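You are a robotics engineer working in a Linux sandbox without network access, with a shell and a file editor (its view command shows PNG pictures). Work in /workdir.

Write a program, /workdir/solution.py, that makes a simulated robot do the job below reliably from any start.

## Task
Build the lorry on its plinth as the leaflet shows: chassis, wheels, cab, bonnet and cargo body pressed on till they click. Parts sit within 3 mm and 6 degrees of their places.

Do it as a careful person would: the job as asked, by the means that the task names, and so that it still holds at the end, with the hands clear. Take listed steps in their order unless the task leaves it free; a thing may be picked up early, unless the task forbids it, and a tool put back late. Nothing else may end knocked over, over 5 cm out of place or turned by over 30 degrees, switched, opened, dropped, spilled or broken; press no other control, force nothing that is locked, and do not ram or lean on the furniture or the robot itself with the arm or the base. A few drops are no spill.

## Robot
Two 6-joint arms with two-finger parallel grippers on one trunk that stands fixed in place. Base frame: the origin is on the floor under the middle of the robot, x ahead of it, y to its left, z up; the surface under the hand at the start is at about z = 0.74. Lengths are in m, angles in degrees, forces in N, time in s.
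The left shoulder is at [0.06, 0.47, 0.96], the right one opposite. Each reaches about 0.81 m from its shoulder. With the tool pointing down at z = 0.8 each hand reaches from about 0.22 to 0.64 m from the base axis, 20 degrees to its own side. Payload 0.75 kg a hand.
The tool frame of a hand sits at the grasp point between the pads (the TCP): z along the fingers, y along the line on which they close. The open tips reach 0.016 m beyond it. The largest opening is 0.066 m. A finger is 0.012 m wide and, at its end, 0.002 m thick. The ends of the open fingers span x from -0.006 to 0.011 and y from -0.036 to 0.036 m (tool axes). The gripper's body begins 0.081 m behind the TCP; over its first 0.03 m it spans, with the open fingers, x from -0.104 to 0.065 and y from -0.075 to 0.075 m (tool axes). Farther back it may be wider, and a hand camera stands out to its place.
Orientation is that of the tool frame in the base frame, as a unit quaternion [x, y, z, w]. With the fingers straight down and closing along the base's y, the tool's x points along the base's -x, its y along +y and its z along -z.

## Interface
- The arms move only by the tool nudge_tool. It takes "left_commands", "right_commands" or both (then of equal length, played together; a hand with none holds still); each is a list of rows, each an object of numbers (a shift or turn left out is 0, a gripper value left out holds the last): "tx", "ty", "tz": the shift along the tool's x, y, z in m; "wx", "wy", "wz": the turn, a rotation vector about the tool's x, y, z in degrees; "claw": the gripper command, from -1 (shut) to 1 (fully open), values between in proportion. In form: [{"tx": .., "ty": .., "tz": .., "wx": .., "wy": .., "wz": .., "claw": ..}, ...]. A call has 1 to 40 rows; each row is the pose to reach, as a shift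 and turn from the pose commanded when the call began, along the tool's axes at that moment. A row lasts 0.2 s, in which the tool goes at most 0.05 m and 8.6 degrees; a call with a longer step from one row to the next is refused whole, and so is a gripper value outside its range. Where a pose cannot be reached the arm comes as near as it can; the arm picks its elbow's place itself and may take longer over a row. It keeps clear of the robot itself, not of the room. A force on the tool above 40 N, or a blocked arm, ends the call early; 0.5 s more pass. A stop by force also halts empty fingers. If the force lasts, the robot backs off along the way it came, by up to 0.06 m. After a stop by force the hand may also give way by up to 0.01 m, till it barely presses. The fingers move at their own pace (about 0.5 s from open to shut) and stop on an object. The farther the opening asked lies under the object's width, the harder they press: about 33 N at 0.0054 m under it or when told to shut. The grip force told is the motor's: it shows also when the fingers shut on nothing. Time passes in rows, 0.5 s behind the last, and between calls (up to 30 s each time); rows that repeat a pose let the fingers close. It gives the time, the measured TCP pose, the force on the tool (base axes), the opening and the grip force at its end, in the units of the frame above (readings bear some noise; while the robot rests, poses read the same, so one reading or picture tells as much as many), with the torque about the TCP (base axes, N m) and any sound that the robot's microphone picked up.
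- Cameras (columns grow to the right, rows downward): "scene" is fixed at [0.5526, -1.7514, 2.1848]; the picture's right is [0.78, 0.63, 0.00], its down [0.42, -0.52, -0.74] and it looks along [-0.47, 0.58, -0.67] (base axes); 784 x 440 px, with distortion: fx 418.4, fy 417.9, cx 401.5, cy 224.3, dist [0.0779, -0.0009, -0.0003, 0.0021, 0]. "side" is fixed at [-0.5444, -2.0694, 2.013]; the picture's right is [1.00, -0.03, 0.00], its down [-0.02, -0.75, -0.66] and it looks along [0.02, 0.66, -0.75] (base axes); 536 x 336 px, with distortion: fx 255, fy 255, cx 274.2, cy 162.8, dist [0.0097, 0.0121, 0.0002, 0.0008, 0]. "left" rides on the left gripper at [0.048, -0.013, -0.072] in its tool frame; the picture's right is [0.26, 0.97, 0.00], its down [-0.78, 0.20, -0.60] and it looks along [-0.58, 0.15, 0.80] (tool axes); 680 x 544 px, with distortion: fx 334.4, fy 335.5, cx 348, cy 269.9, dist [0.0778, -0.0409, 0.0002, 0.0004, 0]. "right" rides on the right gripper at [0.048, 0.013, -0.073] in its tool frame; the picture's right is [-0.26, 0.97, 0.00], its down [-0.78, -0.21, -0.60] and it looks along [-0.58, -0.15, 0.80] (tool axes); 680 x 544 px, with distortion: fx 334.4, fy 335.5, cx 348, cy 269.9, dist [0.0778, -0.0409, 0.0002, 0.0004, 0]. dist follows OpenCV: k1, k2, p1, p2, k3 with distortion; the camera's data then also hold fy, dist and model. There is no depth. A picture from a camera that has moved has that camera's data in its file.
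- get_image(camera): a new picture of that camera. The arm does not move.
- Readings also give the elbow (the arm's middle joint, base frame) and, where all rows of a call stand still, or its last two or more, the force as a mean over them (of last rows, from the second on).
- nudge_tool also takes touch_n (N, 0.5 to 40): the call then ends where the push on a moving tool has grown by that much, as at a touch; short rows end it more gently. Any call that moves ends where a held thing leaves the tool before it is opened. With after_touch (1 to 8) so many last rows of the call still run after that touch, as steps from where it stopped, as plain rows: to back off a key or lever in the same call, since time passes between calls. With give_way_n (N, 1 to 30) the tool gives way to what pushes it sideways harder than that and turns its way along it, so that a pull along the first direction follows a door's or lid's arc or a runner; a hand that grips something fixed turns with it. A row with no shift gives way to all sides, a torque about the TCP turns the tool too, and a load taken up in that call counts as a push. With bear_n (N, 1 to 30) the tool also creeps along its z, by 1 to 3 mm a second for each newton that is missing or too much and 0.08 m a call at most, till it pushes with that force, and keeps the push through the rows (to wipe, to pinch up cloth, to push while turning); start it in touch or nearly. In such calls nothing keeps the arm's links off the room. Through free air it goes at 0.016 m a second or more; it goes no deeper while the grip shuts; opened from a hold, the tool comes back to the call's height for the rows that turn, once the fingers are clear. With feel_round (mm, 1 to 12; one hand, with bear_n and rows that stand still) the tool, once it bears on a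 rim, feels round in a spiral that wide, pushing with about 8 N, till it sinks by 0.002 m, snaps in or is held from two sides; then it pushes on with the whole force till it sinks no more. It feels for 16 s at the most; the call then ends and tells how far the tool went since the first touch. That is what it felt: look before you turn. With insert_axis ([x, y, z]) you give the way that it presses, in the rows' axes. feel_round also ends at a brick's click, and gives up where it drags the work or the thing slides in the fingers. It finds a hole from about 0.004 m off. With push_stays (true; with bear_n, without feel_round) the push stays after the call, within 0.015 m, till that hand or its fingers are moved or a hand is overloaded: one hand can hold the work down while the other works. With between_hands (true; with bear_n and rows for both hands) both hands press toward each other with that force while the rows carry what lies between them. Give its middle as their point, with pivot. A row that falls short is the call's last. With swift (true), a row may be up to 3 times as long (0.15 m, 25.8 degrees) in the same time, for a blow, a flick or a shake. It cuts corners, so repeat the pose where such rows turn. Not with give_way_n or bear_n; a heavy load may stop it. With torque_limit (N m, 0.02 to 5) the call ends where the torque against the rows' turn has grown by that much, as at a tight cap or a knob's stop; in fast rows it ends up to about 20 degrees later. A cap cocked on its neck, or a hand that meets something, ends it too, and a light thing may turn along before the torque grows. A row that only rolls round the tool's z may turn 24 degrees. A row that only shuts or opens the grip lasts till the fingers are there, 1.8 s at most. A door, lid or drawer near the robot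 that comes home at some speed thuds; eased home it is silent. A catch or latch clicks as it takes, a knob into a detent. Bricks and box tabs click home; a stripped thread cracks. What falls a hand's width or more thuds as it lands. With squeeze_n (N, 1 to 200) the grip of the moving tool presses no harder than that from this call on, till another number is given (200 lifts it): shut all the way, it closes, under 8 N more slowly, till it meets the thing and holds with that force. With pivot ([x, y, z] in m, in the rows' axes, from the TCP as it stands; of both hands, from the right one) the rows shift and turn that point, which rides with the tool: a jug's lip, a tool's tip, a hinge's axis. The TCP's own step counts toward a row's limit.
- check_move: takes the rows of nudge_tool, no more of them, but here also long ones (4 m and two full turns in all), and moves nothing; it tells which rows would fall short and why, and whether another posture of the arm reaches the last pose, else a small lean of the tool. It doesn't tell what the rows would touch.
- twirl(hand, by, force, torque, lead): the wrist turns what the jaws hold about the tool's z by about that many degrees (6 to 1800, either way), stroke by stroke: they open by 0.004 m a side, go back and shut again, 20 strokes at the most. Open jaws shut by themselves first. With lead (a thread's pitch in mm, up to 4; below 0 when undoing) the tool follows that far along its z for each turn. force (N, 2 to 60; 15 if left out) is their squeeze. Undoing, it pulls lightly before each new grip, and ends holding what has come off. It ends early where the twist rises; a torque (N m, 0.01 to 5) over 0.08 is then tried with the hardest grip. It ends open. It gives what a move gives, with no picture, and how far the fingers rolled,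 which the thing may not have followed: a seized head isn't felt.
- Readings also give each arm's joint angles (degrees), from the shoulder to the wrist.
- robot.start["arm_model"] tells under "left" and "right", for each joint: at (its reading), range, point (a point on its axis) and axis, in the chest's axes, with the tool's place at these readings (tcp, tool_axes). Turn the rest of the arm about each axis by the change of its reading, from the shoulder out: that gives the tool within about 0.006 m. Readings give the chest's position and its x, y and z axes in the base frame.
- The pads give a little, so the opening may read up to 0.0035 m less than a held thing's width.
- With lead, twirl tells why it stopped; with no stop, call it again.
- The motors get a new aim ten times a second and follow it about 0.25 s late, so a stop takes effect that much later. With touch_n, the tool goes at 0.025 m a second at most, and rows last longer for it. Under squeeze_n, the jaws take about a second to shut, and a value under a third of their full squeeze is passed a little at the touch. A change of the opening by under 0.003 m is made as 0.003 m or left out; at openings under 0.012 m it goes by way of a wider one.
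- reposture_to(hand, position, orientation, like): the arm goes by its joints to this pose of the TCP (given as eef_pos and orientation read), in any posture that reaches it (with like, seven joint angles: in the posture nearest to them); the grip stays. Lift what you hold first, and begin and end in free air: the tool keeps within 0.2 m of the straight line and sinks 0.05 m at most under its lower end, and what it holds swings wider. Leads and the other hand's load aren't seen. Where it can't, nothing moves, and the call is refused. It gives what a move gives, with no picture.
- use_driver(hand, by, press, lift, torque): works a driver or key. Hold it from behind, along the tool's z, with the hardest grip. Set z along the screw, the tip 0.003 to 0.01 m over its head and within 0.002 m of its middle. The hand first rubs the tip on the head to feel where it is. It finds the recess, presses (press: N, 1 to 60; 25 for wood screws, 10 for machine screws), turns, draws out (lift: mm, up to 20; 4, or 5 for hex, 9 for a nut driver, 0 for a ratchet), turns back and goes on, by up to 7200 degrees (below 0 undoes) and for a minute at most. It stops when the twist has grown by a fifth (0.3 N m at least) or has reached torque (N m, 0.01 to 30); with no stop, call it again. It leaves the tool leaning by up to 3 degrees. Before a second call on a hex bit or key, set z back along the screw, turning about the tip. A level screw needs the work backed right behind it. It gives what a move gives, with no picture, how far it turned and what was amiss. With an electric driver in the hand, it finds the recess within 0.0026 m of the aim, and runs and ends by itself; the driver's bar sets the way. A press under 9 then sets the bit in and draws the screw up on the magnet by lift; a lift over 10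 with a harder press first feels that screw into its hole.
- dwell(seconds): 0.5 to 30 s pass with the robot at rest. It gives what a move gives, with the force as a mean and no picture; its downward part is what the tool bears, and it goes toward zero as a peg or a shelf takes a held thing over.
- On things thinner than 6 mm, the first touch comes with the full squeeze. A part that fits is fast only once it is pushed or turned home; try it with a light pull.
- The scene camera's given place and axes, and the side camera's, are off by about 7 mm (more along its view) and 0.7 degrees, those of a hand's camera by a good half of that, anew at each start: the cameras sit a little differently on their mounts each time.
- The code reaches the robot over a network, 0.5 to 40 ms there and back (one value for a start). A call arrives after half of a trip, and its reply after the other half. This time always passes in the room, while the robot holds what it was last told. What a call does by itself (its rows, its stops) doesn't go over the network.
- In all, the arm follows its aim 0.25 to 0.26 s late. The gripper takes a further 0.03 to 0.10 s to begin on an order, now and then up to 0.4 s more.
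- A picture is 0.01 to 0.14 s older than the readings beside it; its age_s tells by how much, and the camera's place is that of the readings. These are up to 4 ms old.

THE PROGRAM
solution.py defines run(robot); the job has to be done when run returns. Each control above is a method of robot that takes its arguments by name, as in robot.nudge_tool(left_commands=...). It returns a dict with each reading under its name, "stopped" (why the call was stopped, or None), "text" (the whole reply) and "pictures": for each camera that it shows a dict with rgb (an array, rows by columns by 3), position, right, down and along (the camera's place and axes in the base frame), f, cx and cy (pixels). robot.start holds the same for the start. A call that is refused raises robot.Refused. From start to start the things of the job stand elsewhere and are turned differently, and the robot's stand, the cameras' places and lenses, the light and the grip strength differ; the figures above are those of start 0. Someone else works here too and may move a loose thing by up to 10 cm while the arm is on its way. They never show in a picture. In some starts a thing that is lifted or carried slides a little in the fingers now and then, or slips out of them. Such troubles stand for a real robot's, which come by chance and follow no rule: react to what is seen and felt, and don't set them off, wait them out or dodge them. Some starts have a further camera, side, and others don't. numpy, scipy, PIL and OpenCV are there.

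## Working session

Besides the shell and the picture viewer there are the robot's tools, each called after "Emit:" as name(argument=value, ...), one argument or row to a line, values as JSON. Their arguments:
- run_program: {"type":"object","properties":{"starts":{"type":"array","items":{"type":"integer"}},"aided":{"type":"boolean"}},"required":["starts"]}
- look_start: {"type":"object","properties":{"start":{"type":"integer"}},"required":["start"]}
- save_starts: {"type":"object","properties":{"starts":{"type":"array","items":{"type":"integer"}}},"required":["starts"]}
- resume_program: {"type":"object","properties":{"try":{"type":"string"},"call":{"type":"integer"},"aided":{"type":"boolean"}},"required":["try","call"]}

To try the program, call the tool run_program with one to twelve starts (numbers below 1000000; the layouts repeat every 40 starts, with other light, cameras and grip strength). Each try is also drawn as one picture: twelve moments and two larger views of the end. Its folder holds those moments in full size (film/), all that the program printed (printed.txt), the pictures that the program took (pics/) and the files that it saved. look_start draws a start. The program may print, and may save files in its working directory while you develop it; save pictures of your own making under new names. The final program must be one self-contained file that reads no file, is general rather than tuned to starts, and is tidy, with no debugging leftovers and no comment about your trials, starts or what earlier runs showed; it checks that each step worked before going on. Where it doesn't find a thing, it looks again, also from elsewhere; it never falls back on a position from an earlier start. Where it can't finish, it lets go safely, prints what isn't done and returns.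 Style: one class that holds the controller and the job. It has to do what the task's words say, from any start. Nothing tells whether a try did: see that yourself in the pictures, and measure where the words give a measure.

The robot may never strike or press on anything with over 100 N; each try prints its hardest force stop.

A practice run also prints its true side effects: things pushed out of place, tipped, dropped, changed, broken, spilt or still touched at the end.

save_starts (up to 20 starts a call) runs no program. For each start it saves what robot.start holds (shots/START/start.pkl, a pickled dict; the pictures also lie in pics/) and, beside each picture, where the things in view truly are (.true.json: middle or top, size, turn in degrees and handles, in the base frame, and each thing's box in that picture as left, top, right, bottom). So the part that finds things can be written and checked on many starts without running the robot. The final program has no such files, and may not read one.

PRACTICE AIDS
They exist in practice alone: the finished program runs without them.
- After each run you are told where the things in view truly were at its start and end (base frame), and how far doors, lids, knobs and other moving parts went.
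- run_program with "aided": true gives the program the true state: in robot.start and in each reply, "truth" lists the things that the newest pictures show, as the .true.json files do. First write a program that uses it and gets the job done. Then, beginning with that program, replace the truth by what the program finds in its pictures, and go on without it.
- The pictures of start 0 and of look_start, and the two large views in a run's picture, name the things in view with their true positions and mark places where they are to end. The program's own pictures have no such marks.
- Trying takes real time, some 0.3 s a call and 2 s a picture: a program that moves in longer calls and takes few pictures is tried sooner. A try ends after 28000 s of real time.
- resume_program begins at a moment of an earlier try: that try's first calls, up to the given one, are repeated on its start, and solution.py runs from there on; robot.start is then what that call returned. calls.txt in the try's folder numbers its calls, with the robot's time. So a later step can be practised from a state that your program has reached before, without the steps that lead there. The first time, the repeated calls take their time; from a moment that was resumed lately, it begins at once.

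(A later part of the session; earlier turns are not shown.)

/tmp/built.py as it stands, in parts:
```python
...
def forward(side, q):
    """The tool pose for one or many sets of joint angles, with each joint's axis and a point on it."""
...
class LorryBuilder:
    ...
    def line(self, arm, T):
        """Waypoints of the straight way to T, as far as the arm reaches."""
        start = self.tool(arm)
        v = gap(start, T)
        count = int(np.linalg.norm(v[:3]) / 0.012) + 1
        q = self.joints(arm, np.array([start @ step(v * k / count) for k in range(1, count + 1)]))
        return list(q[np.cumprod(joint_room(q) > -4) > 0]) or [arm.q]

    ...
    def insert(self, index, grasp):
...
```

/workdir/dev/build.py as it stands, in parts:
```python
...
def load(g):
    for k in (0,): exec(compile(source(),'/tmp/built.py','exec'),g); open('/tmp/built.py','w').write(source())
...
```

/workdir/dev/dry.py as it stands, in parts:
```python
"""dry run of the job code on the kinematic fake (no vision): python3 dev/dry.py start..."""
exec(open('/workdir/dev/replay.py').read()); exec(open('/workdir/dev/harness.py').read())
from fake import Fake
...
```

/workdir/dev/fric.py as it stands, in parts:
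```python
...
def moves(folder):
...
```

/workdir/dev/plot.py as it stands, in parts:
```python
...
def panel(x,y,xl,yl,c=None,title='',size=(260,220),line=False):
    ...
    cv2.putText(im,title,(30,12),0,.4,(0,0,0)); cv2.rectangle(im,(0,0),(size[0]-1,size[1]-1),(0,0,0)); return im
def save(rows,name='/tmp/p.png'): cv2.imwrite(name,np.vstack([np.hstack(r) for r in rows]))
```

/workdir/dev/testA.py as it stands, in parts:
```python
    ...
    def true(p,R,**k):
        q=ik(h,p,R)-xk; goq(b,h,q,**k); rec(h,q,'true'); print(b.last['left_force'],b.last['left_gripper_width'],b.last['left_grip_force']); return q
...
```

```bash
cd /workdir && for s in 3 5 6 9 11 13 17 20 24 27 28 36; do echo "== $s: $(grep -c 'plan ' runs/013_start$s/log.txt) plans"; grep -n 'left the tool\|thud\|not where\|missed\|slipped' runs/013_start$s/log.txt | grep -v '^[0-9]*:  #.*left the tool' | sed 's/  */ /g' | cut -c1-130; done; python3 -c "
import json;d=json.load(open('/workdir/shots/5/pics/000_left.true.json'));print(str(d)[:900])" 2>/dev/null || ls shots/5 shots/5/pics
```

```text
== 3: 1 plans
123: 298 0 chassis: SETBACK Setback('stopped in row 3 (left hand): the held thing left the tool; the commanded pose is now the mea
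129: #101 nudge_ l n2 [0. 0. 0.] F[-0.7 0. 0.9] w66.0 g0 head pan, tilt: [16.7, 62.7] | heard: thud
== 5: 12 plans
== 6: 9 plans
486: 983 2 wheel: SETBACK Setback('the wheel is not where it was') 
== 9: 0 plans
== 11: 9 plans
== 13: 8 plans
243: 456 2 wheel: SETBACK Setback('the wheel is not where it was') 
275: 554 2 wheel: SETBACK Setback('the wheel is not where it was') 
306: 646 2 wheel: SETBACK Setback('the wheel is not where it was') 
339: 749 2 wheel: SETBACK Setback('the wheel is not where it was') 
== 17: 10 plans
== 20: 0 plans
== 24: 10 plans
505: 920 4 wheel: SETBACK Setback('stopped in row 11 (right hand): the held thing left the tool; the commanded pose is now the mea
== 27: 8 plans
43: 93 0 chassis: SETBACK Setback('the chassis is not where it was') 
== 28: 7 plans
== 36: 10 plans
450: 879 2 wheel: SETBACK Setback('the wheel is not where it was') 
494: 1012 2 wheel: SETBACK Setback('the wheel is not where it was') 
530: 1110 2 wheel: SETBACK Setback('the wheel is not where it was') 
570: 1216 2 wheel: SETBACK Setback('stopped in row 7 (left hand): the held thing left the tool; the commanded pose is now the meas
{'time_s': 0.0, 'things': [{'name': 'slate plinth', 'centre': [0.4, 0.106, 0.768], 'size': [0.144, 0.31, 0.057], 'yaw': -94.0, 'tilt': 0, 'foot_top_z': [0.74, 0.797], 'box': [-11, -19, 141, 170]}, {'name': 'lorry engine', 'centre': [0.267, 0.415, 0.765], 'size': [0.026, 0.044, 0.035], 'yaw': 78.0, 'tilt': 0, 'foot_top_z': [0.748, 0.783], 'box': [400, -20, 459, 32]}, {'name': 'lorry radiator', 'centre': [0.383, 0.549, 0.762], 'size': [0.044, 0.012, 0.044], 'yaw': 7.0, 'tilt': 0, 'foot_top_z': [0.74, 0.784], 'box': [484, 141, 528, 197]}, {'name': 'lorry seat', 'centre': [0.477, 0.524, 0.77], 'size': [0.026, 0.024, 0.044], 'yaw': -55.0, 'tilt': 0, 'foot_top_z':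 [0.748, 0.792], 'box': [430, 222, 459, 262]}, {'name': 'lorry seat', 'centre': [0.459, 0.432, 0.77], 'size': [0.026, 0.024, 0.044], 'yaw': -45.0, 'tilt': 0, 'foot_top_z': [0.748, 0.792], 'box': [364, 193, 397, 237]}, {'name': 'steeri
```

```bash
cd /workdir && cat dev/truth.py; cat runs/013_start5/printed.txt | head; tail -5 runs/013_start5/calls.txt | cut -c1-300
```

```text
import json,glob,numpy as np
def truth(s):
    seen={}
    for f in glob.glob(f'/workdir/shots/{s%40}/pics/*.true.json'):
        d=json.load(open(f))
        if isinstance(d,dict): d=next(v for v in d.values() if isinstance(v,list))
        for t in d or []: seen[(t['name'],tuple(t['centre']))]=t
    return list(seen.values())
if __name__=='__main__':
    np.set_printoptions(linewidth=200,suppress=True,precision=3); T={}
    for s in range(40):
        for t in truth(s): T.setdefault(t['name'],[]).append([s]+t['centre'])
    for n,v in T.items():
        v=np.array(v); print(n,len(v),v[:,1:].min(0),v[:,1:].max(0))
    print([tuple(map(float,x)) for x in np.array(T['oil drum']) if x[2]<-0.37 or x[2]>0.0 or x[3]<0.762])
Not done: step 11 seat
486 965.5 s get_image
487 966.8 s get_image
488 969.6 s nudge_tool
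489 972.4 s nudge_tool
490 979.8 s nudge_tool
```

```bash
cd /workdir && sed -n '100,134p' runs/013_start3/log.txt | sed 's/  */ /g' | cut -c1-170; echo; sed -n '494,510p' runs/013_start24/log.txt | sed 's/  */ /g' | cut -c1-170; echo; sed -n '560,573p' runs/013_start36/log.txt | sed 's/  */ /g' | cut -c1-170
```

```text
 #80 nudge_ l n4 [-1.1 0.1 5.5] F[ 1. -1.1 -2. ] w39.2 g33 head pan, tilt: [16.7, 62.7]
 #81 nudge_ l n3 [ 0.1 -0.1 -0.2] F[-2.5 2.4 -1.9] w39.2 g33 head pan, tilt: [16.7, 62.7]
 #82 nudge_ l n3 [ 0.3 -0.4 0.6] F[-1.8 2.1 -2.5] w39.2 g33 head pan, tilt: [16.7, 62.7]
 #83 nudge_ l n3 [-0. -0.3 0.5] F[ 2.1 -2.5 -0.1] w39.2 g33 head pan, tilt: [16.7, 62.7]
 look 25 tool moved [ 0.5 -0. -0.4] righ:0.48/126 plin:0.76/148 chas:0.30/829 carg:0.33/61
 #85 nudge_ l n3 [-0.7 -0.3 0.6] F[-0.4 2.6 -2.2] w39.2 g33 head pan, tilt: [16.7, 62.7]
 #86 nudge_ l n3 [-0.1 0.1 -0. ] F[-1. 1.3 -1.7] w39.2 g33 head pan, tilt: [16.7, 62.7]
 #87 nudge_ l n3 [0.2 0. 0.2] F[-0.8 2.3 -2.9] w39.2 g33 head pan, tilt: [16.7, 62.7]
 #88 nudge_ l n3 [ 0.2 -0.2 0.2] F[ 2.3 -2.2 -1.9] w39.2 g33 head pan, tilt: [16.7, 62.7]
 look 26 tool moved [ 0.2 0.1 -0.3] righ:0.52/136 plin:0.75/157 chas:0.31/829 carg:0.33/60
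 259 0 chassis: before [ 2.4 -4.2 16.6] [-0.5 -0.6 -0.1]
 #90 nudge_ l n6 [-0.3 -0.7 7.1] F[-0.1 1.2 -1.6] w39.2 g33 head pan, tilt: [16.7, 62.7]
 262 0 chassis: caught [ 0.9 -2.4 10.8] [-0.5 -0.3 -0.1]
 #91 nudge_ l n2 [0. 0. 0.] F[-2.8 2.1 9.5] w39.2 g33 {'bear_n': 6, 'insert_axis': [-0.04, 0.0042, 0.9992], 'feel_round': 3}the left tool went since the first touch: [-0.
 273 0 chassis: felt [-4.6 -8.9 8.2] [-1.5 -1.3 -1.1]
 #92 nudge_ l n6 [-0. -0.2 3.3] F[-2.3 0.3 12.2] w39.2 g33 head pan, tilt: [16.7, 62.7]
 276 0 chassis: caught [ -2.8 -11.8 7.6] [-2.2 -1.1 -0.7]
 #93 nudge_ l n2 [0. 0. 0.] F[-4.6 6.5 6.6] w38.4 g31 {'bear_n': 6, 'insert_axis': [-0.0535, -0.0245, 0.9983], 'feel_round': 3}the left tool went since the first touch: [
 293 0 chassis: felt [ -1.5 -11.6 5.4] [-1.6 -1.3 -3.9]
 #94 nudge_ l n8 [-0. -0. 0.7] F[-0.2 0.8 2.5] w37.0 g32 head pan, tilt: [16.7, 62.7]
 look 27 tool moved [ 0.1 -0.1 -0.2] righ:0.51/127 plin:0.67/156 chas:0.28/824 carg:0.38/99
 296 0 chassis: down [ -1.5 -13.6 -0.5] [-2. -0.8 -5.9]
 #96 nudge_ l n3 [-11.2 -3.3 28.7] F[ 0.8 -3.5 0.9] w4.8 g33 head pan, tilt: [16.7, 62.7] | stopped in row 3 (left hand): the held thing left the tool; the commanded pose
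 298 0 chassis: SETBACK Setback('stopped in row 3 (left hand): the held thing left the tool; the commanded pose is now the measured one') 
 at persist><lambda>>fit>insert>press_home>push>exert>drive
 #97 nudge_ l n3 [ 3. 6.8 -10. ] F[ 0. 0. -2.3] w4.8 g33 head pan, tilt: [16.7, 62.7]
 #98 nudge_ l n10 [ 2. 3.7 -47.1] F[ 1.8 -3.3 -0.9] w4.8 g33 head pan, tilt: [16.7, 62.7]
 #99 nudge_ l n32 [ -65.4 -430.7 -241.3] F[-2.8 0.4 -2.2] w4.8 g33 head pan, tilt: [16.7, 62.7]
 #100 repost l n0 F[0.3 0.1 0.2] w4.8 g33 head pan, tilt: [16.7, 62.7]
 #101 nudge_ l n2 [0. 0. 0.] F[-0.7 0. 0.9] w66.0 g0 head pan, tilt: [16.7, 62.7] | heard: thud
 #102 nudge_ l n22 [ 37.6 -467.5 53.7] F[ 0. -1.6 0.8] w66.0 g0 head pan, tilt: [16.7, 62.7]
 look 28 tool moved [ 0.3 -0.6 0.4] left:0.77/121 righ:0.62/369 plin:0.31/445 whee:0.55/111 cab:0.65/46 wind:0.57/130 roof:0.70/143 carg:0.33/255 drum:0.73/64 drum:0.74/6
 #104 nudge_ l n10 [71.9 75.6 28.6] F[0.9 0.1 0.1] w66.0 g0 head pan, tilt: [16.7, 62.7]
 look 29 tool moved [-0.2 -0.2 0.3] righ:0.46/334 plin:0.30/680 whee:0.43/112 whee:0.45/107 wind:0.47/79 roof:0.69/97 carg:0.34/422 drum:0.70/49 whee:0.60/93 tail:0.43/51
 #106 nudge_ l n21 [-137.2 4.6 26.5] F[ 0.3 -1.3 -0.5] w66.0 g0 head pan, tilt: [16.7, 62.7]

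 #449 nudge_ r n4 [-1.1 1. 19.9] F[ 1.6 -0.7 -1.1] w63.6 g0 head pan, tilt: [13.1, 40.5]
 #450 nudge_ r n3 [ 0.1 0.1 -0.2] F[ 1.1 -0.4 -0.4] w63.6 g0 head pan, tilt: [13.1, 40.5]
 #451 nudge_ r n3 [-0. 0.1 -0. ] F[ 1.8 -0.1 -1.4] w63.6 g0 head pan, tilt: [13.1, 40.5]
 #452 nudge_ r n3 [ 0. -0.2 0.1] F[ 1.3 -0.1 -2.3] w63.6 g0 head pan, tilt: [13.1, 40.5]
 look 108 tool moved [-0.1 -0. 0.1] whee:0.34/489
 #454 nudge_ r n3 [ 0.1 0.2 -0.3] F[ 1.9 -1.6 -0.4] w63.6 g0 head pan, tilt: [13.1, 40.5]
 #455 nudge_ r n3 [ 0. -0.1 0.1] F[-2.1 1. -0.2] w63.6 g0 head pan, tilt: [13.1, 40.5]
 #456 nudge_ r n3 [-0.1 0.3 -0.2] F[ 0.1 -0.3 0. ] w63.6 g0 head pan, tilt: [13.1, 40.5]
 #457 nudge_ r n2 [0. 0. 0.] F[ 1.6 -1.3 0.2] w50.2 g33 head pan, tilt: [13.1, 40.5]
 #458 nudge_ r n5 [ 20.2 0.6 -23.5] F[-1.2 -0.5 0.3] w50.2 g33 head pan, tilt: [13.1, 40.5]
 #459 nudge_ r n31 [-10.2 -59.5 -15.8] F[ 0.5 -1.1 0.8] w0.0 g24 head pan, tilt: [13.1, 40.5] | stopped in row 11 (right hand): the held thing left the tool; the commande
 920 4 wheel: SETBACK Setback('stopped in row 11 (right hand): the held thing left the tool; the commanded pose is now the measured one') 
 at persist><lambda>>fit>set_down>lower>travel>follow>drive
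 #460 nudge_ r n3 [-0.2 7.9 -9.3] F[-1.3 0.3 -1.9] w0.0 g24 head pan, tilt: [13.1, 40.5]
 #461 nudge_ r n10 [ 1.5 1.7 -46.4] F[ 0. -0.2 -0.9] w0.0 g24 head pan, tilt: [13.1, 40.5]
 #462 nudge_ r n12 [208.9 79.4 -18.3] F[-1.5 0.6 -1.2] w0.0 g24 head pan, tilt: [13.1, 40.5]
 #463 repost r n0 F[ 0.6 -1.2 1.7] w0.0 g24 head pan, tilt: [13.1, 40.5]

 #501 nudge_ l n3 [ 0.1 -0.1 -0.1] F[ 0.3 -1.2 -0.7] w66.1 g0 
 look 128 tool moved [ 0.1 -0. -0.1] left:0.75/213 plin:0.45/276 chas:0.10/479 whee:0.10/297 whee:0.53/318
 #503 nudge_ l n4 [ 0.9 -0.2 20.1] F[-2.7 1.7 0.6] w66.1 g0 
 #504 nudge_ l n3 [ 0.3 -0.1 0. ] F[1.4 0.3 0.3] w66.1 g0 
 #505 nudge_ l n3 [-0.2 0.3 0.1] F[ 2.4 -1.5 0.1] w66.1 g0 
 #506 nudge_ l n3 [-0.2 0.2 0.1] F[ 0.7 -0.1 0.5] w65.8 g0 
 look 129 tool moved [-0.2 -0.1 0.1] left:0.69/192 plin:0.33/180 chas:0.09/486 whee:0.08/297 whee:0.34/336
 #508 nudge_ l n2 [0. 0. 0.] F[-1.1 0.6 0. ] w51.4 g34 
 #509 nudge_ l n5 [ 15.4 -5.1 -25.1] F[ 5.1 -3.6 -10.1] w51.4 g33 
 #510 nudge_ l n12 [ -66.9 -159.3 20.5] F[0.3 0.2 0.1] w0.0 g17 stopped in row 7 (left hand): the held thing left the tool; the commanded pose is now the measured one
 1216 2 wheel: SETBACK Setback('stopped in row 7 (left hand): the held thing left the tool; the commanded pose is now the measured one') 
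 at persist><lambda>>fit>insert>lower>travel>follow>drive
 #511 nudge_ l n3 [ 11.1 -11.5 -11. ] F[-0.6 0.5 -0.6] w0.0 g17 
 #512 nudge_ l n10 [ -0.5 0.7 -44.9] F[ 1.5 -0.2 -0.4] w0.0 g17 
```

```bash
cd /workdir && cat dev/ov.py; sed -n '24,100p' runs/013_start3/log.txt | grep -v '^  #' | sed 's/  */ /g' | cut -c1-150; python3 dev/ov.py 013_start3 13 15 16 25
```

```text
import sys, cv2, numpy as np
# ov.py folder k1 k2 ... -> /tmp/ov.png
f=sys.argv[1]; ims=[cv2.imread(f'/workdir/runs/{f}/ov{int(k):03d}.jpg') for k in sys.argv[2:]]
while len(ims)%2 and len(ims)>1: ims.append(ims[0]*0)
cv2.imwrite('/tmp/ov.png', np.vstack([np.hstack(ims[i:i+2]) for i in range(0,len(ims),2)]))
 93 survey: judge tailgate found True sure True at [ 452.4 -248.8 761.1] up [ 0. 0. 10.] | 827(c593 s0.64 n635) 
 93 survey: judge chassis found True sure True at [354.1 192.6 763.8] up [-0. -0. 10.] | 7851(c10191 s0.40 n2766) 5183(c8956 s0.31 n2735) 4137(c8379 s
 93 survey: judge cab found True sure True at [465.3 341.4 787.5] up [ 0. -0. 10.] | 7878(c6979 s0.58 n2654) 4508(c5879 s0.40 n2066) 3984(c4901 s0.42 
 93 survey: judge bonnet found True sure True at [314. 356.3 773. ] up [-0. -0. 10.] | 7648(c7060 s0.54 n2376) 4401(c5933 s0.38 n2321) 3581(c5324 s0.3
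 93 survey: judge cargo found True sure True at [ 264.3 -105.8 772. ] up [-0. 0. 10.] | 13116(c12087 s0.67 n2112) 9509(c11585 s0.45 n2097) 9277(c11206
 93 survey: judge roof found True sure False at [ 471.1 -126.3 756. ] up [ 0. 0. 10.] | 4918(c4455 s0.64 n1064) 4473(c4098 s0.58 n1022) 4340(c4181 s0.
 93 survey: judge wheel found True sure True at [ 251.8 -222.9 757.2] up [ 0. -0. 10.] | 1585(c1238 s0.64 n921) 2(c90 s0.18 n247) -10(c110 s0.17 n316)
 93 survey: judge drum found True sure False at [ 394.6 -140.5 770.6] up [-0. 0. 10.] | 1311(c1152 s0.71 n325) 1213(c1077 s0.67 n300) 384(c770 s0.28 n
 93 survey: judge drum found True sure True at [ 414.3 -299.3 771.4] up [ 0. 0. 10.] | 1213(c1079 s0.66 n305) 382(c745 s0.29 n255) 216(c724 s0.19 n334
 93 survey: judge tank found True sure True at [468.6 449.4 762.7] up [ 0. 0. 10.] | 1463(c1319 s0.52 n902) 934(c1044 s0.43 n888) 740(c857 s0.41 n904)
 93 survey: judge engine found True sure True at [418.6 508.4 760.4] up [ 3. -0. 10.] | 994(c942 s0.51 n442) 261(c321 s0.39 n363) 216(c236 s0.39 n472)
 93 survey: judge radiator found True sure True at [251. 486.9 772. ] up [-0. 0. 10.] | 756(c637 s0.56 n396) 608(c567 s0.52 n358) 540(c551 s0.48 n340)
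 93 survey: judge seat found True sure False at [377.5 434.8 771. ] up [ 0. 1. 10.] | 681(c576 s0.50 n729) 671(c598 s0.49 n615) 172(c328 s0.29 n640) 1
 93 survey: judge seat found True sure True at [429.8 442. 768.9] up [-0. 0. 10.] | 679(c595 s0.50 n634) 97(c325 s0.24 n674) 96(c309 s0.24 n636) 59(c1
 93 survey: judge steering found True sure True at [378.5 293.7 767.3] up [-0. 0. 10.] | 209(c143 s0.44 n645) 25(c1 s0.36 n362) -0(c3 s0.30 n441) -1(c
 93 0 chassis: plan left 0.3 regrasp False [-9.1 -0. 29.4] [179.6 0. 11.8]
 look 13 tool moved [-0.1 -0.2 1.7] left:0.82/144 plin:0.50/167 chas:0.67/745 cab:0.66/243 bonn:0.59/116
 look 14 tool moved [-0.1 -0.4 0.3] left:0.82/157 plin:0.48/156 chas:0.66/805 cab:0.64/169 bonn:0.57/41
 look 15 tool moved [-0. -0.1 0.3] left:0.82/173 plin:0.48/144 chas:0.65/878 cab:0.61/87
 look 16 tool moved [ 0.5 1.1 -0.3] left:0.53/110 righ:0.54/164 plin:0.75/169 chas:0.60/864 carg:0.41/76
 look 17 tool moved [-0.1 0.4 -0.1] left:0.46/79 righ:0.55/136 plin:0.79/150 chas:0.61/864
 look 18 tool moved [-0. 0.1 -0. ] righ:0.55/137 plin:0.78/150 chas:0.61/864 carg:0.35/43
 160 0 chassis: before [-0.3 -0.6 10.8] [-0.1 0.2 -0.3]
 163 0 chassis: caught [ 1.3 -1.2 9.7] [-0.2 -0.4 -0. ]
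 179 0 chassis: felt [1.9 7. 9.1] [-1.1 1.1 -0.1]
 181 0 chassis: caught [3.7 4. 8.9] [-1.1 0.9 -0.1]
 198 0 chassis: felt [2.9 2.6 7.2] [-1.8 0.9 2.7]
 201 0 chassis: caught [2.6 2.6 7.1] [-2. 1.3 2.9]
 look 19 tool moved [-0. 0.1 -0. ] righ:0.52/133 plin:0.80/149 chas:0.60/858
 201 0 chassis: down [3. 2.4 8.9] [-2.3 -0.2 2.8]
 look 20 tool moved [-0.2 0. 0.1] left:0.63/53 righ:0.49/107 plin:0.75/150 chas:0.58/857
 look 21 tool moved [-0.1 0. 0. ] left:0.64/53 righ:0.51/102 plin:0.81/151 chas:0.47/857
 look 22 tool moved [-0.1 0.1 -0.1] left:0.65/54 righ:0.51/102 plin:0.81/149 chas:0.60/857
 218 0 chassis: before [3.5 9. 9.8] [0.1 0.7 1.6]
 220 0 chassis: caught [4.9 5.2 9.2] [-0.7 0.2 1.2]
 237 0 chassis: felt [2.1 3.2 3.6] [-0.8 0.9 5.6]
 look 23 tool moved [-0. -0. 0.1] righ:0.54/111 plin:0.81/167 chas:0.39/857
 244 0 chassis: down [ 1.7 -0.2 4. ] [ 0.7 -1.3 -1.6]
 look 24 tool moved [-0.1 -0.3 0.9] left:0.76/41 righ:0.10/102 plin:0.49/167 chas:0.62/829 carg:0.39/62
```

View /tmp/ov.png

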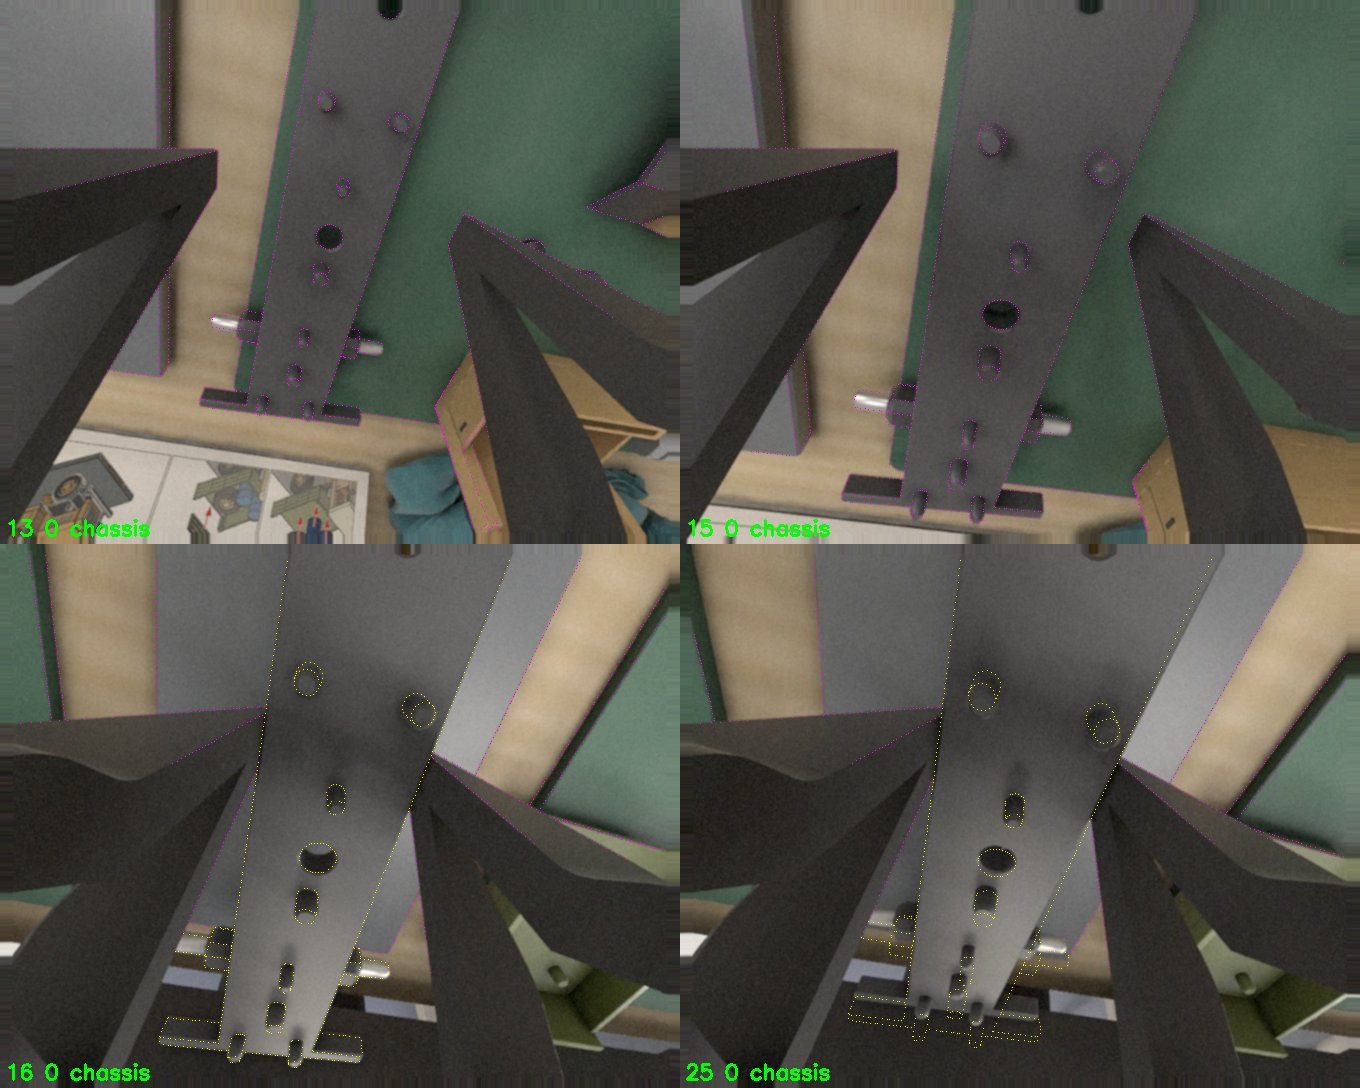

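```bash
cd /workdir && cat dev/t_id.py; cat > dev/band.py <<'E'
from fric import *
def rows(folder,side=1):
    calls=pickle.load(open(f'/workdir/runs/{folder}/calls.pkl','rb')); rep={c[0]:c[3] for c in calls}; h='left' if side==1 else 'right'; out=[]
    for m in moves(folder):
        if m.side!=side: continue
        r=rep[m.n]; ch=forward(side,m.q); p=np.array(r[h+'_eef_pos'])
        J=np.c_[np.cross(ch.axes,p-ch.points),ch.axes]
        qa=np.delete(r[h+'_joint angles'],2)-np.array([0,-.1,.13,0,-.07,.05])
        A=np.vstack([np.radians(J[:,:3].T)/3e-5,np.eye(6)/0.03,np.radians(J[:,3:].T)/6e-4]); y=np.r_[np.zeros(3),(qa-m.q)/0.03,np.zeros(3)]
        m.qf=m.q+np.linalg.lstsq(A,y,rcond=None)[0]
        m.tau=-J@np.r_[r[h+'_force'],r[h+'_ft_torque']]; m.r=r; m.J=J; out.append(m)
    return out
if __name__=='__main__':
    for f in sys.argv[1:]:
        M=[m for m in rows(f) if m.clean and np.linalg.norm(m.F)<6]
        e=np.array([m.c[-1]-m.qf for m in M]); t=np.array([m.tau for m in M]); g=np.array([m.g for m in M])
        print(f,len(M))
        for j in range(6):
            A=np.c_[t[:,j],np.ones(len(M)),g[:,j]]; k=np.linalg.lstsq(A,e[:,j],rcond=None)[0]; res=e[:,j]-A@k
            print('  q%d'%(j+1),np.round(k,3),'res %.3f'%res.std(),'mad %.3f'%(1.48*np.median(np.abs(res))),'tau range',np.round(np.percentile(t[:,j],[2,98]),2),'g',np.round(np.percentile(g[:,j],[2,98]),2))
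    print(M[-1].r['text'])
E
cd dev && OMP_NUM_THREADS=1 python3 band.py 014_start5 014_start17 014_start28 013_start5 013_start17
```

```text
def run(robot):
    b = Dev(robot)
    for arm in b.arms: b.park(arm)
    Q = [joints_for(1, pose((0.36, 0.09, 0.90), turn(X, 15) @ turn(Z, -90) @ turn(Y, 180))), joints_for(-1, pose((0.48, -0.08, 0.93), turn(Z, 30) @ turn(Y, 170)))]
    for arm, q in zip(b.arms, Q): b.follow(arm, [q])
    half = np.array([0.17, 1.25, 0.6, 0.12, 0.25, 0.2])
    mid = [b.lead(arm, q[None], np.zeros((1, 6)))[0] for arm, q in zip(b.arms, Q)]
    def hold(offsets, base):
        b.play([(arm, [forward(arm.side, q + m + o).tool for o in offsets]) for arm, q, m in zip(b.arms, base, mid)])
    for _ in range(8): hold([np.zeros(6)] * 5, Q)
    for size in (0.4, 0.8, 1.1, 1.5, 2.2):
        for sign in (1, -1):
            base = [arm.q for arm in b.arms]
            for _ in range(6): hold([half * size * sign], base)
            base = [arm.q for arm in b.arms]
            for _ in range(3): hold([np.zeros(6)], base)
    base = [arm.q for arm in b.arms]
    for x in list(np.arange(0, 1.2, 0.05)) + list(np.arange(1.2, -1.2, -0.05)):
        hold([half * 0.7 * (1 if b.robot.n and x >= getattr(b, 'x', 0) else -1) + x], base); b.x = x
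    random = np.random.default_rng(1)
    for _ in range(90):
        base = [arm.q for arm in b.arms]; o = half * random.uniform(-1.4, 1.4, 6) + random.normal(size=6) * 0.12
        hold([o] * int(random.integers(1, 5)) + [np.zeros(6)], base)
    b.finish()
014_start5 260
  q1 [ 0.06 -0.01  0.  ] res 0.106 mad 0.082 tau range [-0.48  0.47] g [0. 0.]
  q2 [ 1.01  1.99 -2.88] res 0.524 mad 0.575 tau range [-1.05  0.85] g [1.07 1.27]
  q3 [ 0.07 -2.42  4.64] res 0.250 mad 0.229 tau range [-0.95  1.38] g [0.46 0.5 ]
  q4 [ 0.19 -0.02 -0.86] res 0.096 mad 0.092 tau range [-0.2   0.22] g [0.04 0.09]
  q5 [ 0.17 -0.25 -0.07] res 0.201 mad 0.179 tau range [-0.43  0.95] g [-0.18 -0.11]
  q6 [0.89 0.08 0.  ] res 0.150 mad 0.140 tau range [-0.04  0.04] g [0. 0.]
014_start17 261
  q1 [0.06 0.   0.  ] res 0.112 mad 0.079 tau range [-0.52  0.45] g [0. 0.]
  q2 [ 0.98 -0.39 -0.95] res 0.523 mad 0.579 tau range [-1.1   0.95] g [1.19 1.28]
  q3 [ 0.05 -1.    1.72] res 0.280 mad 0.256 tau range [-1.    1.28] g [0.46 0.51]
  q4 [ 0.26  0.15 -1.95] res 0.117 mad 0.098 tau range [-0.23  0.2 ] g [0.08 0.1 ]
  q5 [ 0.17 -0.5  -2.47] res 0.182 mad 0.182 tau range [-0.51  0.84] g [-0.16 -0.09]
  q6 [0.85 0.06 0.  ] res 0.171 mad 0.165 tau range [-0.04  0.04] g [0. 0.]
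014_start28 259
  q1 [ 0.08 -0.03  0.  ] res 0.098 mad 0.087 tau range [-0.66  0.41] g [0. 0.]
  q2 [ 1.11 -1.24 -0.23] res 0.544 mad 0.595 tau range [-0.99  0.82] g [1.09 1.26]
  q3 [ 0.14 -1.38  2.26] res 0.227 mad 0.231 tau range [-0.79  1.24] g [0.43 0.5 ]
  q4 [ 0.29 -0.07  0.17] res 0.107 mad 0.101 tau range [-0.28  0.23] g [0.05 0.09]
  q5 [ 0.06 -0.45 -2.09] res 0.194 mad 0.175 tau range [-0.38  0.79] g [-0.21 -0.12]
  q6 [1.07 0.02 0.  ] res 0.166 mad 0.162 tau range [-0.04  0.04] g [0. 0.]
013_start5 212
  q1 [ 0.1  -0.02  0.  ] res 0.114 mad 0.102 tau range [-0.37  0.79] g [0. 0.]
  q2 [ 0.1  -0.04 -1.2 ] res 0.209 mad 0.172 tau range [-1.15  1.47] g [0.35 1.33]
  q3 [ 0.07 -0.2   0.25] res 0.211 mad 0.160 tau range [-1.21  1.29] g [0.25 0.55]
  q4 [ 0.2   0.03 -0.77] res 0.153 mad 0.130 tau range [-0.15  0.36] g [-0.18  0.28]
  q5 [ 0.15 -0.26 -0.69] res 0.200 mad 0.178 tau range [-0.53  0.62] g [-0.35  0.06]
  q6 [ 1.31 -0.01  0.  ] res 0.207 mad 0.193 tau range [-0.05  0.05] g [0. 0.]
013_start17 273
  q1 [ 0.04 -0.01  0.  ] res 0.128 mad 0.100 tau range [-0.6   0.66] g [0. 0.]
  q2 [ 0.01 -0.19 -0.95] res 0.265 mad 0.175 tau range [-1.29  0.83] g [0.35 1.47]
  q3 [ 0.08  0.17 -0.67] res 0.335 mad 0.260 tau range [-1.48  1.06] g [0.3  0.55]
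  q4 [ 0.11  0.02 -0.65] res 0.162 mad 0.132 tau range [-0.23  0.22] g [-0.25  0.37]
  q5 [ 0.08 -0.21 -0.42] res 0.236 mad 0.218 tau range [-0.96  0.82] g [-0.16  0.2 ]
  q6 [1.36 0.03 0.  ] res 0.221 mad 0.177 tau range [-0.05  0.05] g [0. 0.]
time: 1658.4
left_eef_pos: [0.3151, 0.4681, 1.0306]
left_orientation: [0.0, 0.999, -0.001, 0.036]
left_force: [0.0, -0.4, 0.0]
left_ft_torque: [-0.05, 0.05, -0.01]
left_gripper_width: 0.066
left_grip_force: 0.1
left_joint angles: [0.4, -22.1, 0.0, 117.9, 0.0, 80.1, 0.3]
left_elbow: [0.0018, 0.4701, 1.2602]
right_eef_pos: [0.3157, -0.4706, 1.0314]
right_orientation: [0.001, 0.999, 0.001, 0.035]
right_force: [0.5, 0.3, 0.3]
right_ft_torque: [0.02, -0.03, 0.01]
right_gripper_width: 0.064
right_grip_force: 0.0
right_joint angles: [-0.2, -21.9, 0.0, 117.6, 0.1, 80.4, -0.1]
right_elbow: [0.003, -0.4702, 1.261]
left joints allow a turn about the tool's z of: [170.0, -170.0]
chest position: [-0.0001, 0.0, 0.96]
chest axes: [[1.0, 0.0, 0.0], [0.0, 1.0, 0.0], [0.0, 0.0, 1.0]]
```

```bash
cd /workdir/dev && cat plot.py; cat > /tmp/p.py <<'E'
import sys; sys.path.insert(0,'/workdir/dev')
from band import *
M=rows('014_start5')[2:170]
W,H=1400,170; im=np.full((H*6,W,3),255,np.uint8)
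t=np.array([m.t for m in M]); x=((t-t[0])/(t[-1]-t[0])*(W-50)+45).astype(int)
for j in range(6):
    q=np.array([m.qf[j] for m in M]); c=np.array([m.c[-1][j] for m in M]); c=c-np.median(c-q); lo,hi=min(q.min(),c.min()),max(q.max(),c.max())
    Y=lambda v:(H*(j+1)-8-(v-lo)/(hi-lo)*(H-16)).astype(int)
    for v in np.arange(np.ceil(lo/.5)*.5,hi,.5): cv2.line(im,(40,int(Y(np.array(v)))),(W,int(Y(np.array(v)))),(225,225,225))
    cv2.polylines(im,[np.c_[x,Y(c)]],False,(0,0,255)); cv2.polylines(im,[np.c_[x,Y(q)]],False,(255,0,0))
    for a,b in zip(x,Y(q)): cv2.circle(im,(int(a),int(b)),2,(255,0,0),-1)
    cv2.putText(im,'q%d'%(j+1),(2,H*j+80),0,.6,(0,0,0))
cv2.imwrite('/tmp/p.png',im); print(t[0],t[-1])
E
OMP_NUM_THREADS=1 python3 /tmp/p.py
```

```text
import numpy as np, cv2
def panel(x,y,xl,yl,c=None,title='',size=(260,220),line=False):
    im=np.full((size[1],size[0],3),255,np.uint8)
    px=lambda a,b:(int((a-xl[0])/(xl[1]-xl[0])*size[0]),int(size[1]-(b-yl[0])/(yl[1]-yl[0])*size[1]))
    for lim,ax in((xl,0),(yl,1)):
        st=10**np.floor(np.log10((lim[1]-lim[0])/3)); st*=1 if (lim[1]-lim[0])/st<8 else 2 if (lim[1]-lim[0])/st<16 else 5
        for v in np.arange(np.ceil(lim[0]/st)*st,lim[1],st):
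            a,b=(px(v,yl[0]),px(v,yl[1])) if ax==0 else (px(xl[0],v),px(xl[1],v))
            cv2.line(im,a,b,(150,)*3 if abs(v)<1e-9 else (225,)*3,1); cv2.putText(im,'%g'%round(v,4),(a[0]+1,a[1]-2),0,.3,(0,0,0))
    c=np.zeros(len(x)) if c is None else np.asarray(c,float); cc=cv2.applyColorMap(np.uint8((c-c.min())/(np.ptp(c)+1e-9)*255)[:,None],cv2.COLORMAP_JET)[:,0]
    for a,b,k in zip(x,y,cc):
        if np.isfinite(a+b) and abs(a)<1e4 and abs(b)<1e4: cv2.circle(im,px(a,b),2,tuple(map(int,k)),-1)
    cv2.putText(im,title,(30,12),0,.4,(0,0,0)); cv2.rectangle(im,(0,0),(size[0]-1,size[1]-1),(0,0,0)); return im
def save(rows,name='/tmp/p.png'): cv2.imwrite(name,np.vstack([np.hstack(r) for r in rows]))
20.1 145.9
```

View /tmp/p.png

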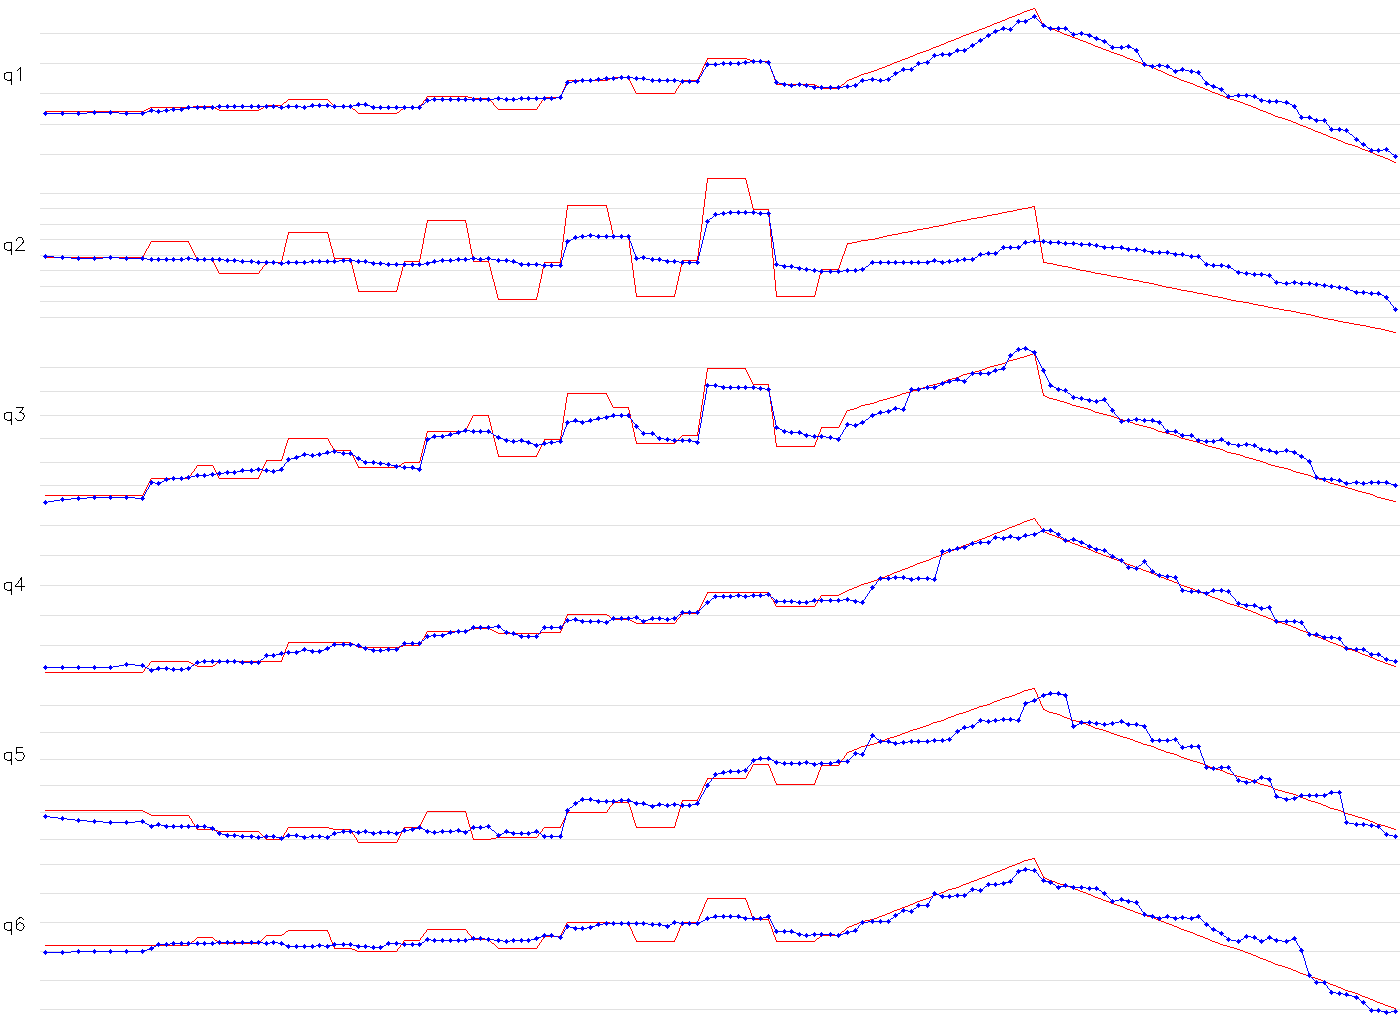

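```bash
cd /workdir/dev && cat > /tmp/p.py <<'E'
import sys; sys.path.insert(0,'/workdir/dev')
from band import *
from plot import *
R=[]
for f,side in (('014_start5',1),('014_start5',-1),('014_start17',1),('014_start28',-1)):
    M=rows(f,side)[2:172]
    q=np.array([m.qf for m in M]); c=np.array([m.c[-1] for m in M]); dt=np.array([m.dt for m in M])[1:]
    e=c[1:]-q[:-1]; v=np.diff(q,axis=0)/dt[:,None]
    print(f,side,'g',np.round(M[5].g,2),'q',M[5].q.round(0))
    R.append([])
    for j in range(6):
        w=np.ones(len(v)); A=np.c_[e,np.ones(len(e))]
        for it in range(30):
            k=np.linalg.lstsq(A*w[:,None],v[:,j]*w,rcond=None)[0]; r=v[:,j]-A@k; w=1/np.sqrt(1+(r/0.03)**4)
        print('  q%d'%(j+1),' '.join('%6.3f'%x for x in k),' inl %.2f mad %.3f'%((w>.5).mean(),np.median(np.abs(r))*1.48))
        L=[.6,2.5,1.2,.8,1,.8][j]; mid=np.median(e[:,j]); R[-1].append(panel(e[:,j],v[:,j]*dt,(mid-L,mid+L),(-.5,.5),e[:,[1,2,1,0,1,3][j]],'q%d'%(j+1),size=(235,220)))
save(R)
E
OMP_NUM_THREADS=1 python3 /tmp/p.py
```

```text
014_start5 1 g [ 0.    1.27  0.5   0.08 -0.13  0.  ] q [ 55.  38.  64.  -8.  90. -34.]
  q1  0.037  0.001  0.011 -0.010 -0.001 -0.008  0.003  inl 0.71 mad 0.021
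  q2  0.025  0.020 -0.011  0.001  0.003  0.019  0.026  inl 0.79 mad 0.026
  q3 -0.159 -0.027  0.280  0.131  0.307 -0.132  0.044  inl 0.49 mad 0.070
  q4  0.029  0.002 -0.003  0.014  0.014  0.001  0.009  inl 0.62 mad 0.023
  q5  0.024  0.024 -0.037 -0.006 -0.066  0.028  0.023  inl 0.58 mad 0.045
  q6  0.016 -0.011  0.031  0.051  0.045 -0.006 -0.004  inl 0.66 mad 0.026
014_start5 -1 g [0.   1.35 0.56 0.02 0.1  0.  ] q [44. 40. 53. -2. 77. 14.]
  q1  0.134  0.005 -0.006  0.066 -0.005 -0.064  0.011  inl 0.70 mad 0.020
  q2  0.057  0.023  0.009 -0.013 -0.000 -0.045  0.032  inl 0.79 mad 0.027
  q3 -0.152  0.012  0.025 -0.011  0.064  0.081  0.035  inl 0.50 mad 0.062
  q4 -0.087 -0.002  0.017  0.003  0.015  0.058 -0.004  inl 0.67 mad 0.034
  q5 -0.032  0.010  0.011 -0.006 -0.001  0.036  0.011  inl 0.51 mad 0.051
  q6  0.103  0.002 -0.005  0.016 -0.007 -0.037  0.001  inl 0.70 mad 0.013
014_start17 1 g [ 0.    1.27  0.5   0.09 -0.13  0.  ] q [ 55.  38.  64.  -8.  90. -34.]
  q1 -0.012  0.012  0.015  0.057  0.003 -0.039  0.022  inl 0.73 mad 0.023
  q2  0.021  0.033 -0.019 -0.014 -0.040 -0.007  0.040  inl 0.80 mad 0.024
  q3  0.042  0.007  0.046  0.002  0.095 -0.062  0.028  inl 0.58 mad 0.046
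  q4  0.090 -0.043  0.036  0.227  0.027  0.039 -0.065  inl 0.64 mad 0.030
  q5  0.004  0.004  0.005 -0.007 -0.005  0.032  0.004  inl 0.56 mad 0.044
  q6 -0.026  0.014 -0.028 -0.045 -0.017  0.063  0.014  inl 0.70 mad 0.025
014_start28 -1 g [0.   1.35 0.56 0.02 0.1  0.  ] q [44. 40. 54. -2. 76. 14.]
  q1  0.541 -0.038 -0.025  0.152  0.004 -0.005 -0.064  inl 0.78 mad 0.025
  q2 -0.083  0.032  0.005 -0.001 -0.008 -0.013  0.047  inl 0.79 mad 0.027
  q3 -0.213 -0.078  0.281  0.145  0.279  0.267 -0.032  inl 0.45 mad 0.071
  q4  0.068  0.001 -0.003  0.013 -0.021 -0.033  0.001  inl 0.73 mad 0.030
  q5 -0.184 -0.001  0.051 -0.050  0.061  0.062  0.024  inl 0.54 mad 0.044
  q6  0.522 -0.048 -0.039  0.209  0.024  0.028 -0.080  inl 0.69 mad 0.024
```

View /tmp/p.png

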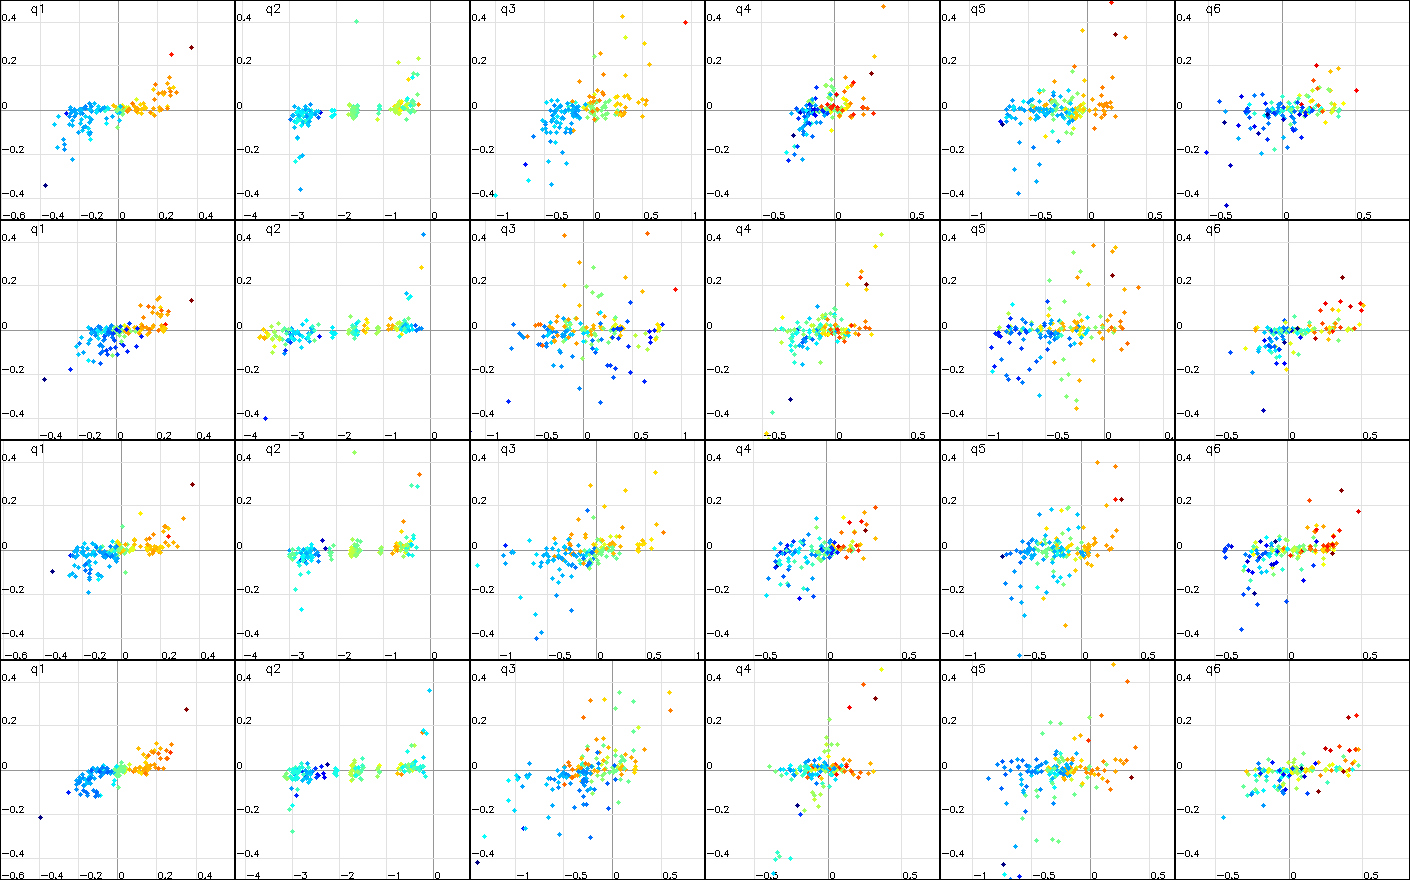

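```bash
cd /workdir/dev && cat > /tmp/p.py <<'E'
import sys; sys.path.insert(0,'/workdir/dev')
from band import *
W,H=700,150; ims=[]
for f,side in (('014_start5',-1),('014_start28',1)):
    M=rows(f,side)[98:172]
    im=np.full((H*6,W,3),255,np.uint8)
    x=(np.arange(len(M))/len(M)*(W-50)+45).astype(int)
    for j in range(6):
        q=np.array([m.qf[j] for m in M]); c=np.array([m.c[-1][j] for m in M]); c=c-np.median(c-q); lo,hi=min(q.min(),c.min()),max(q.max(),c.max())
        Y=lambda v:(H*(j+1)-8-(v-lo)/(hi-lo)*(H-16)).astype(int)
        for v in np.arange(np.ceil(lo/.5)*.5,hi,.5): cv2.line(im,(40,int(Y(np.array(v)))),(W,int(Y(np.array(v)))),(225,225,225))
        cv2.polylines(im,[np.c_[x,Y(c)]],False,(0,0,255)); cv2.polylines(im,[np.c_[x,Y(q)]],False,(255,0,0))
        for a,b in zip(x,Y(q)): cv2.circle(im,(int(a),int(b)),2,(255,0,0),-1)
        cv2.putText(im,'q%d'%(j+1),(2,H*j+80),0,.6,(0,0,0))
    ims.append(im)
cv2.imwrite('/tmp/p.png',np.hstack(ims))
E
OMP_NUM_THREADS=1 python3 /tmp/p.py
```

```text
(no output)
```

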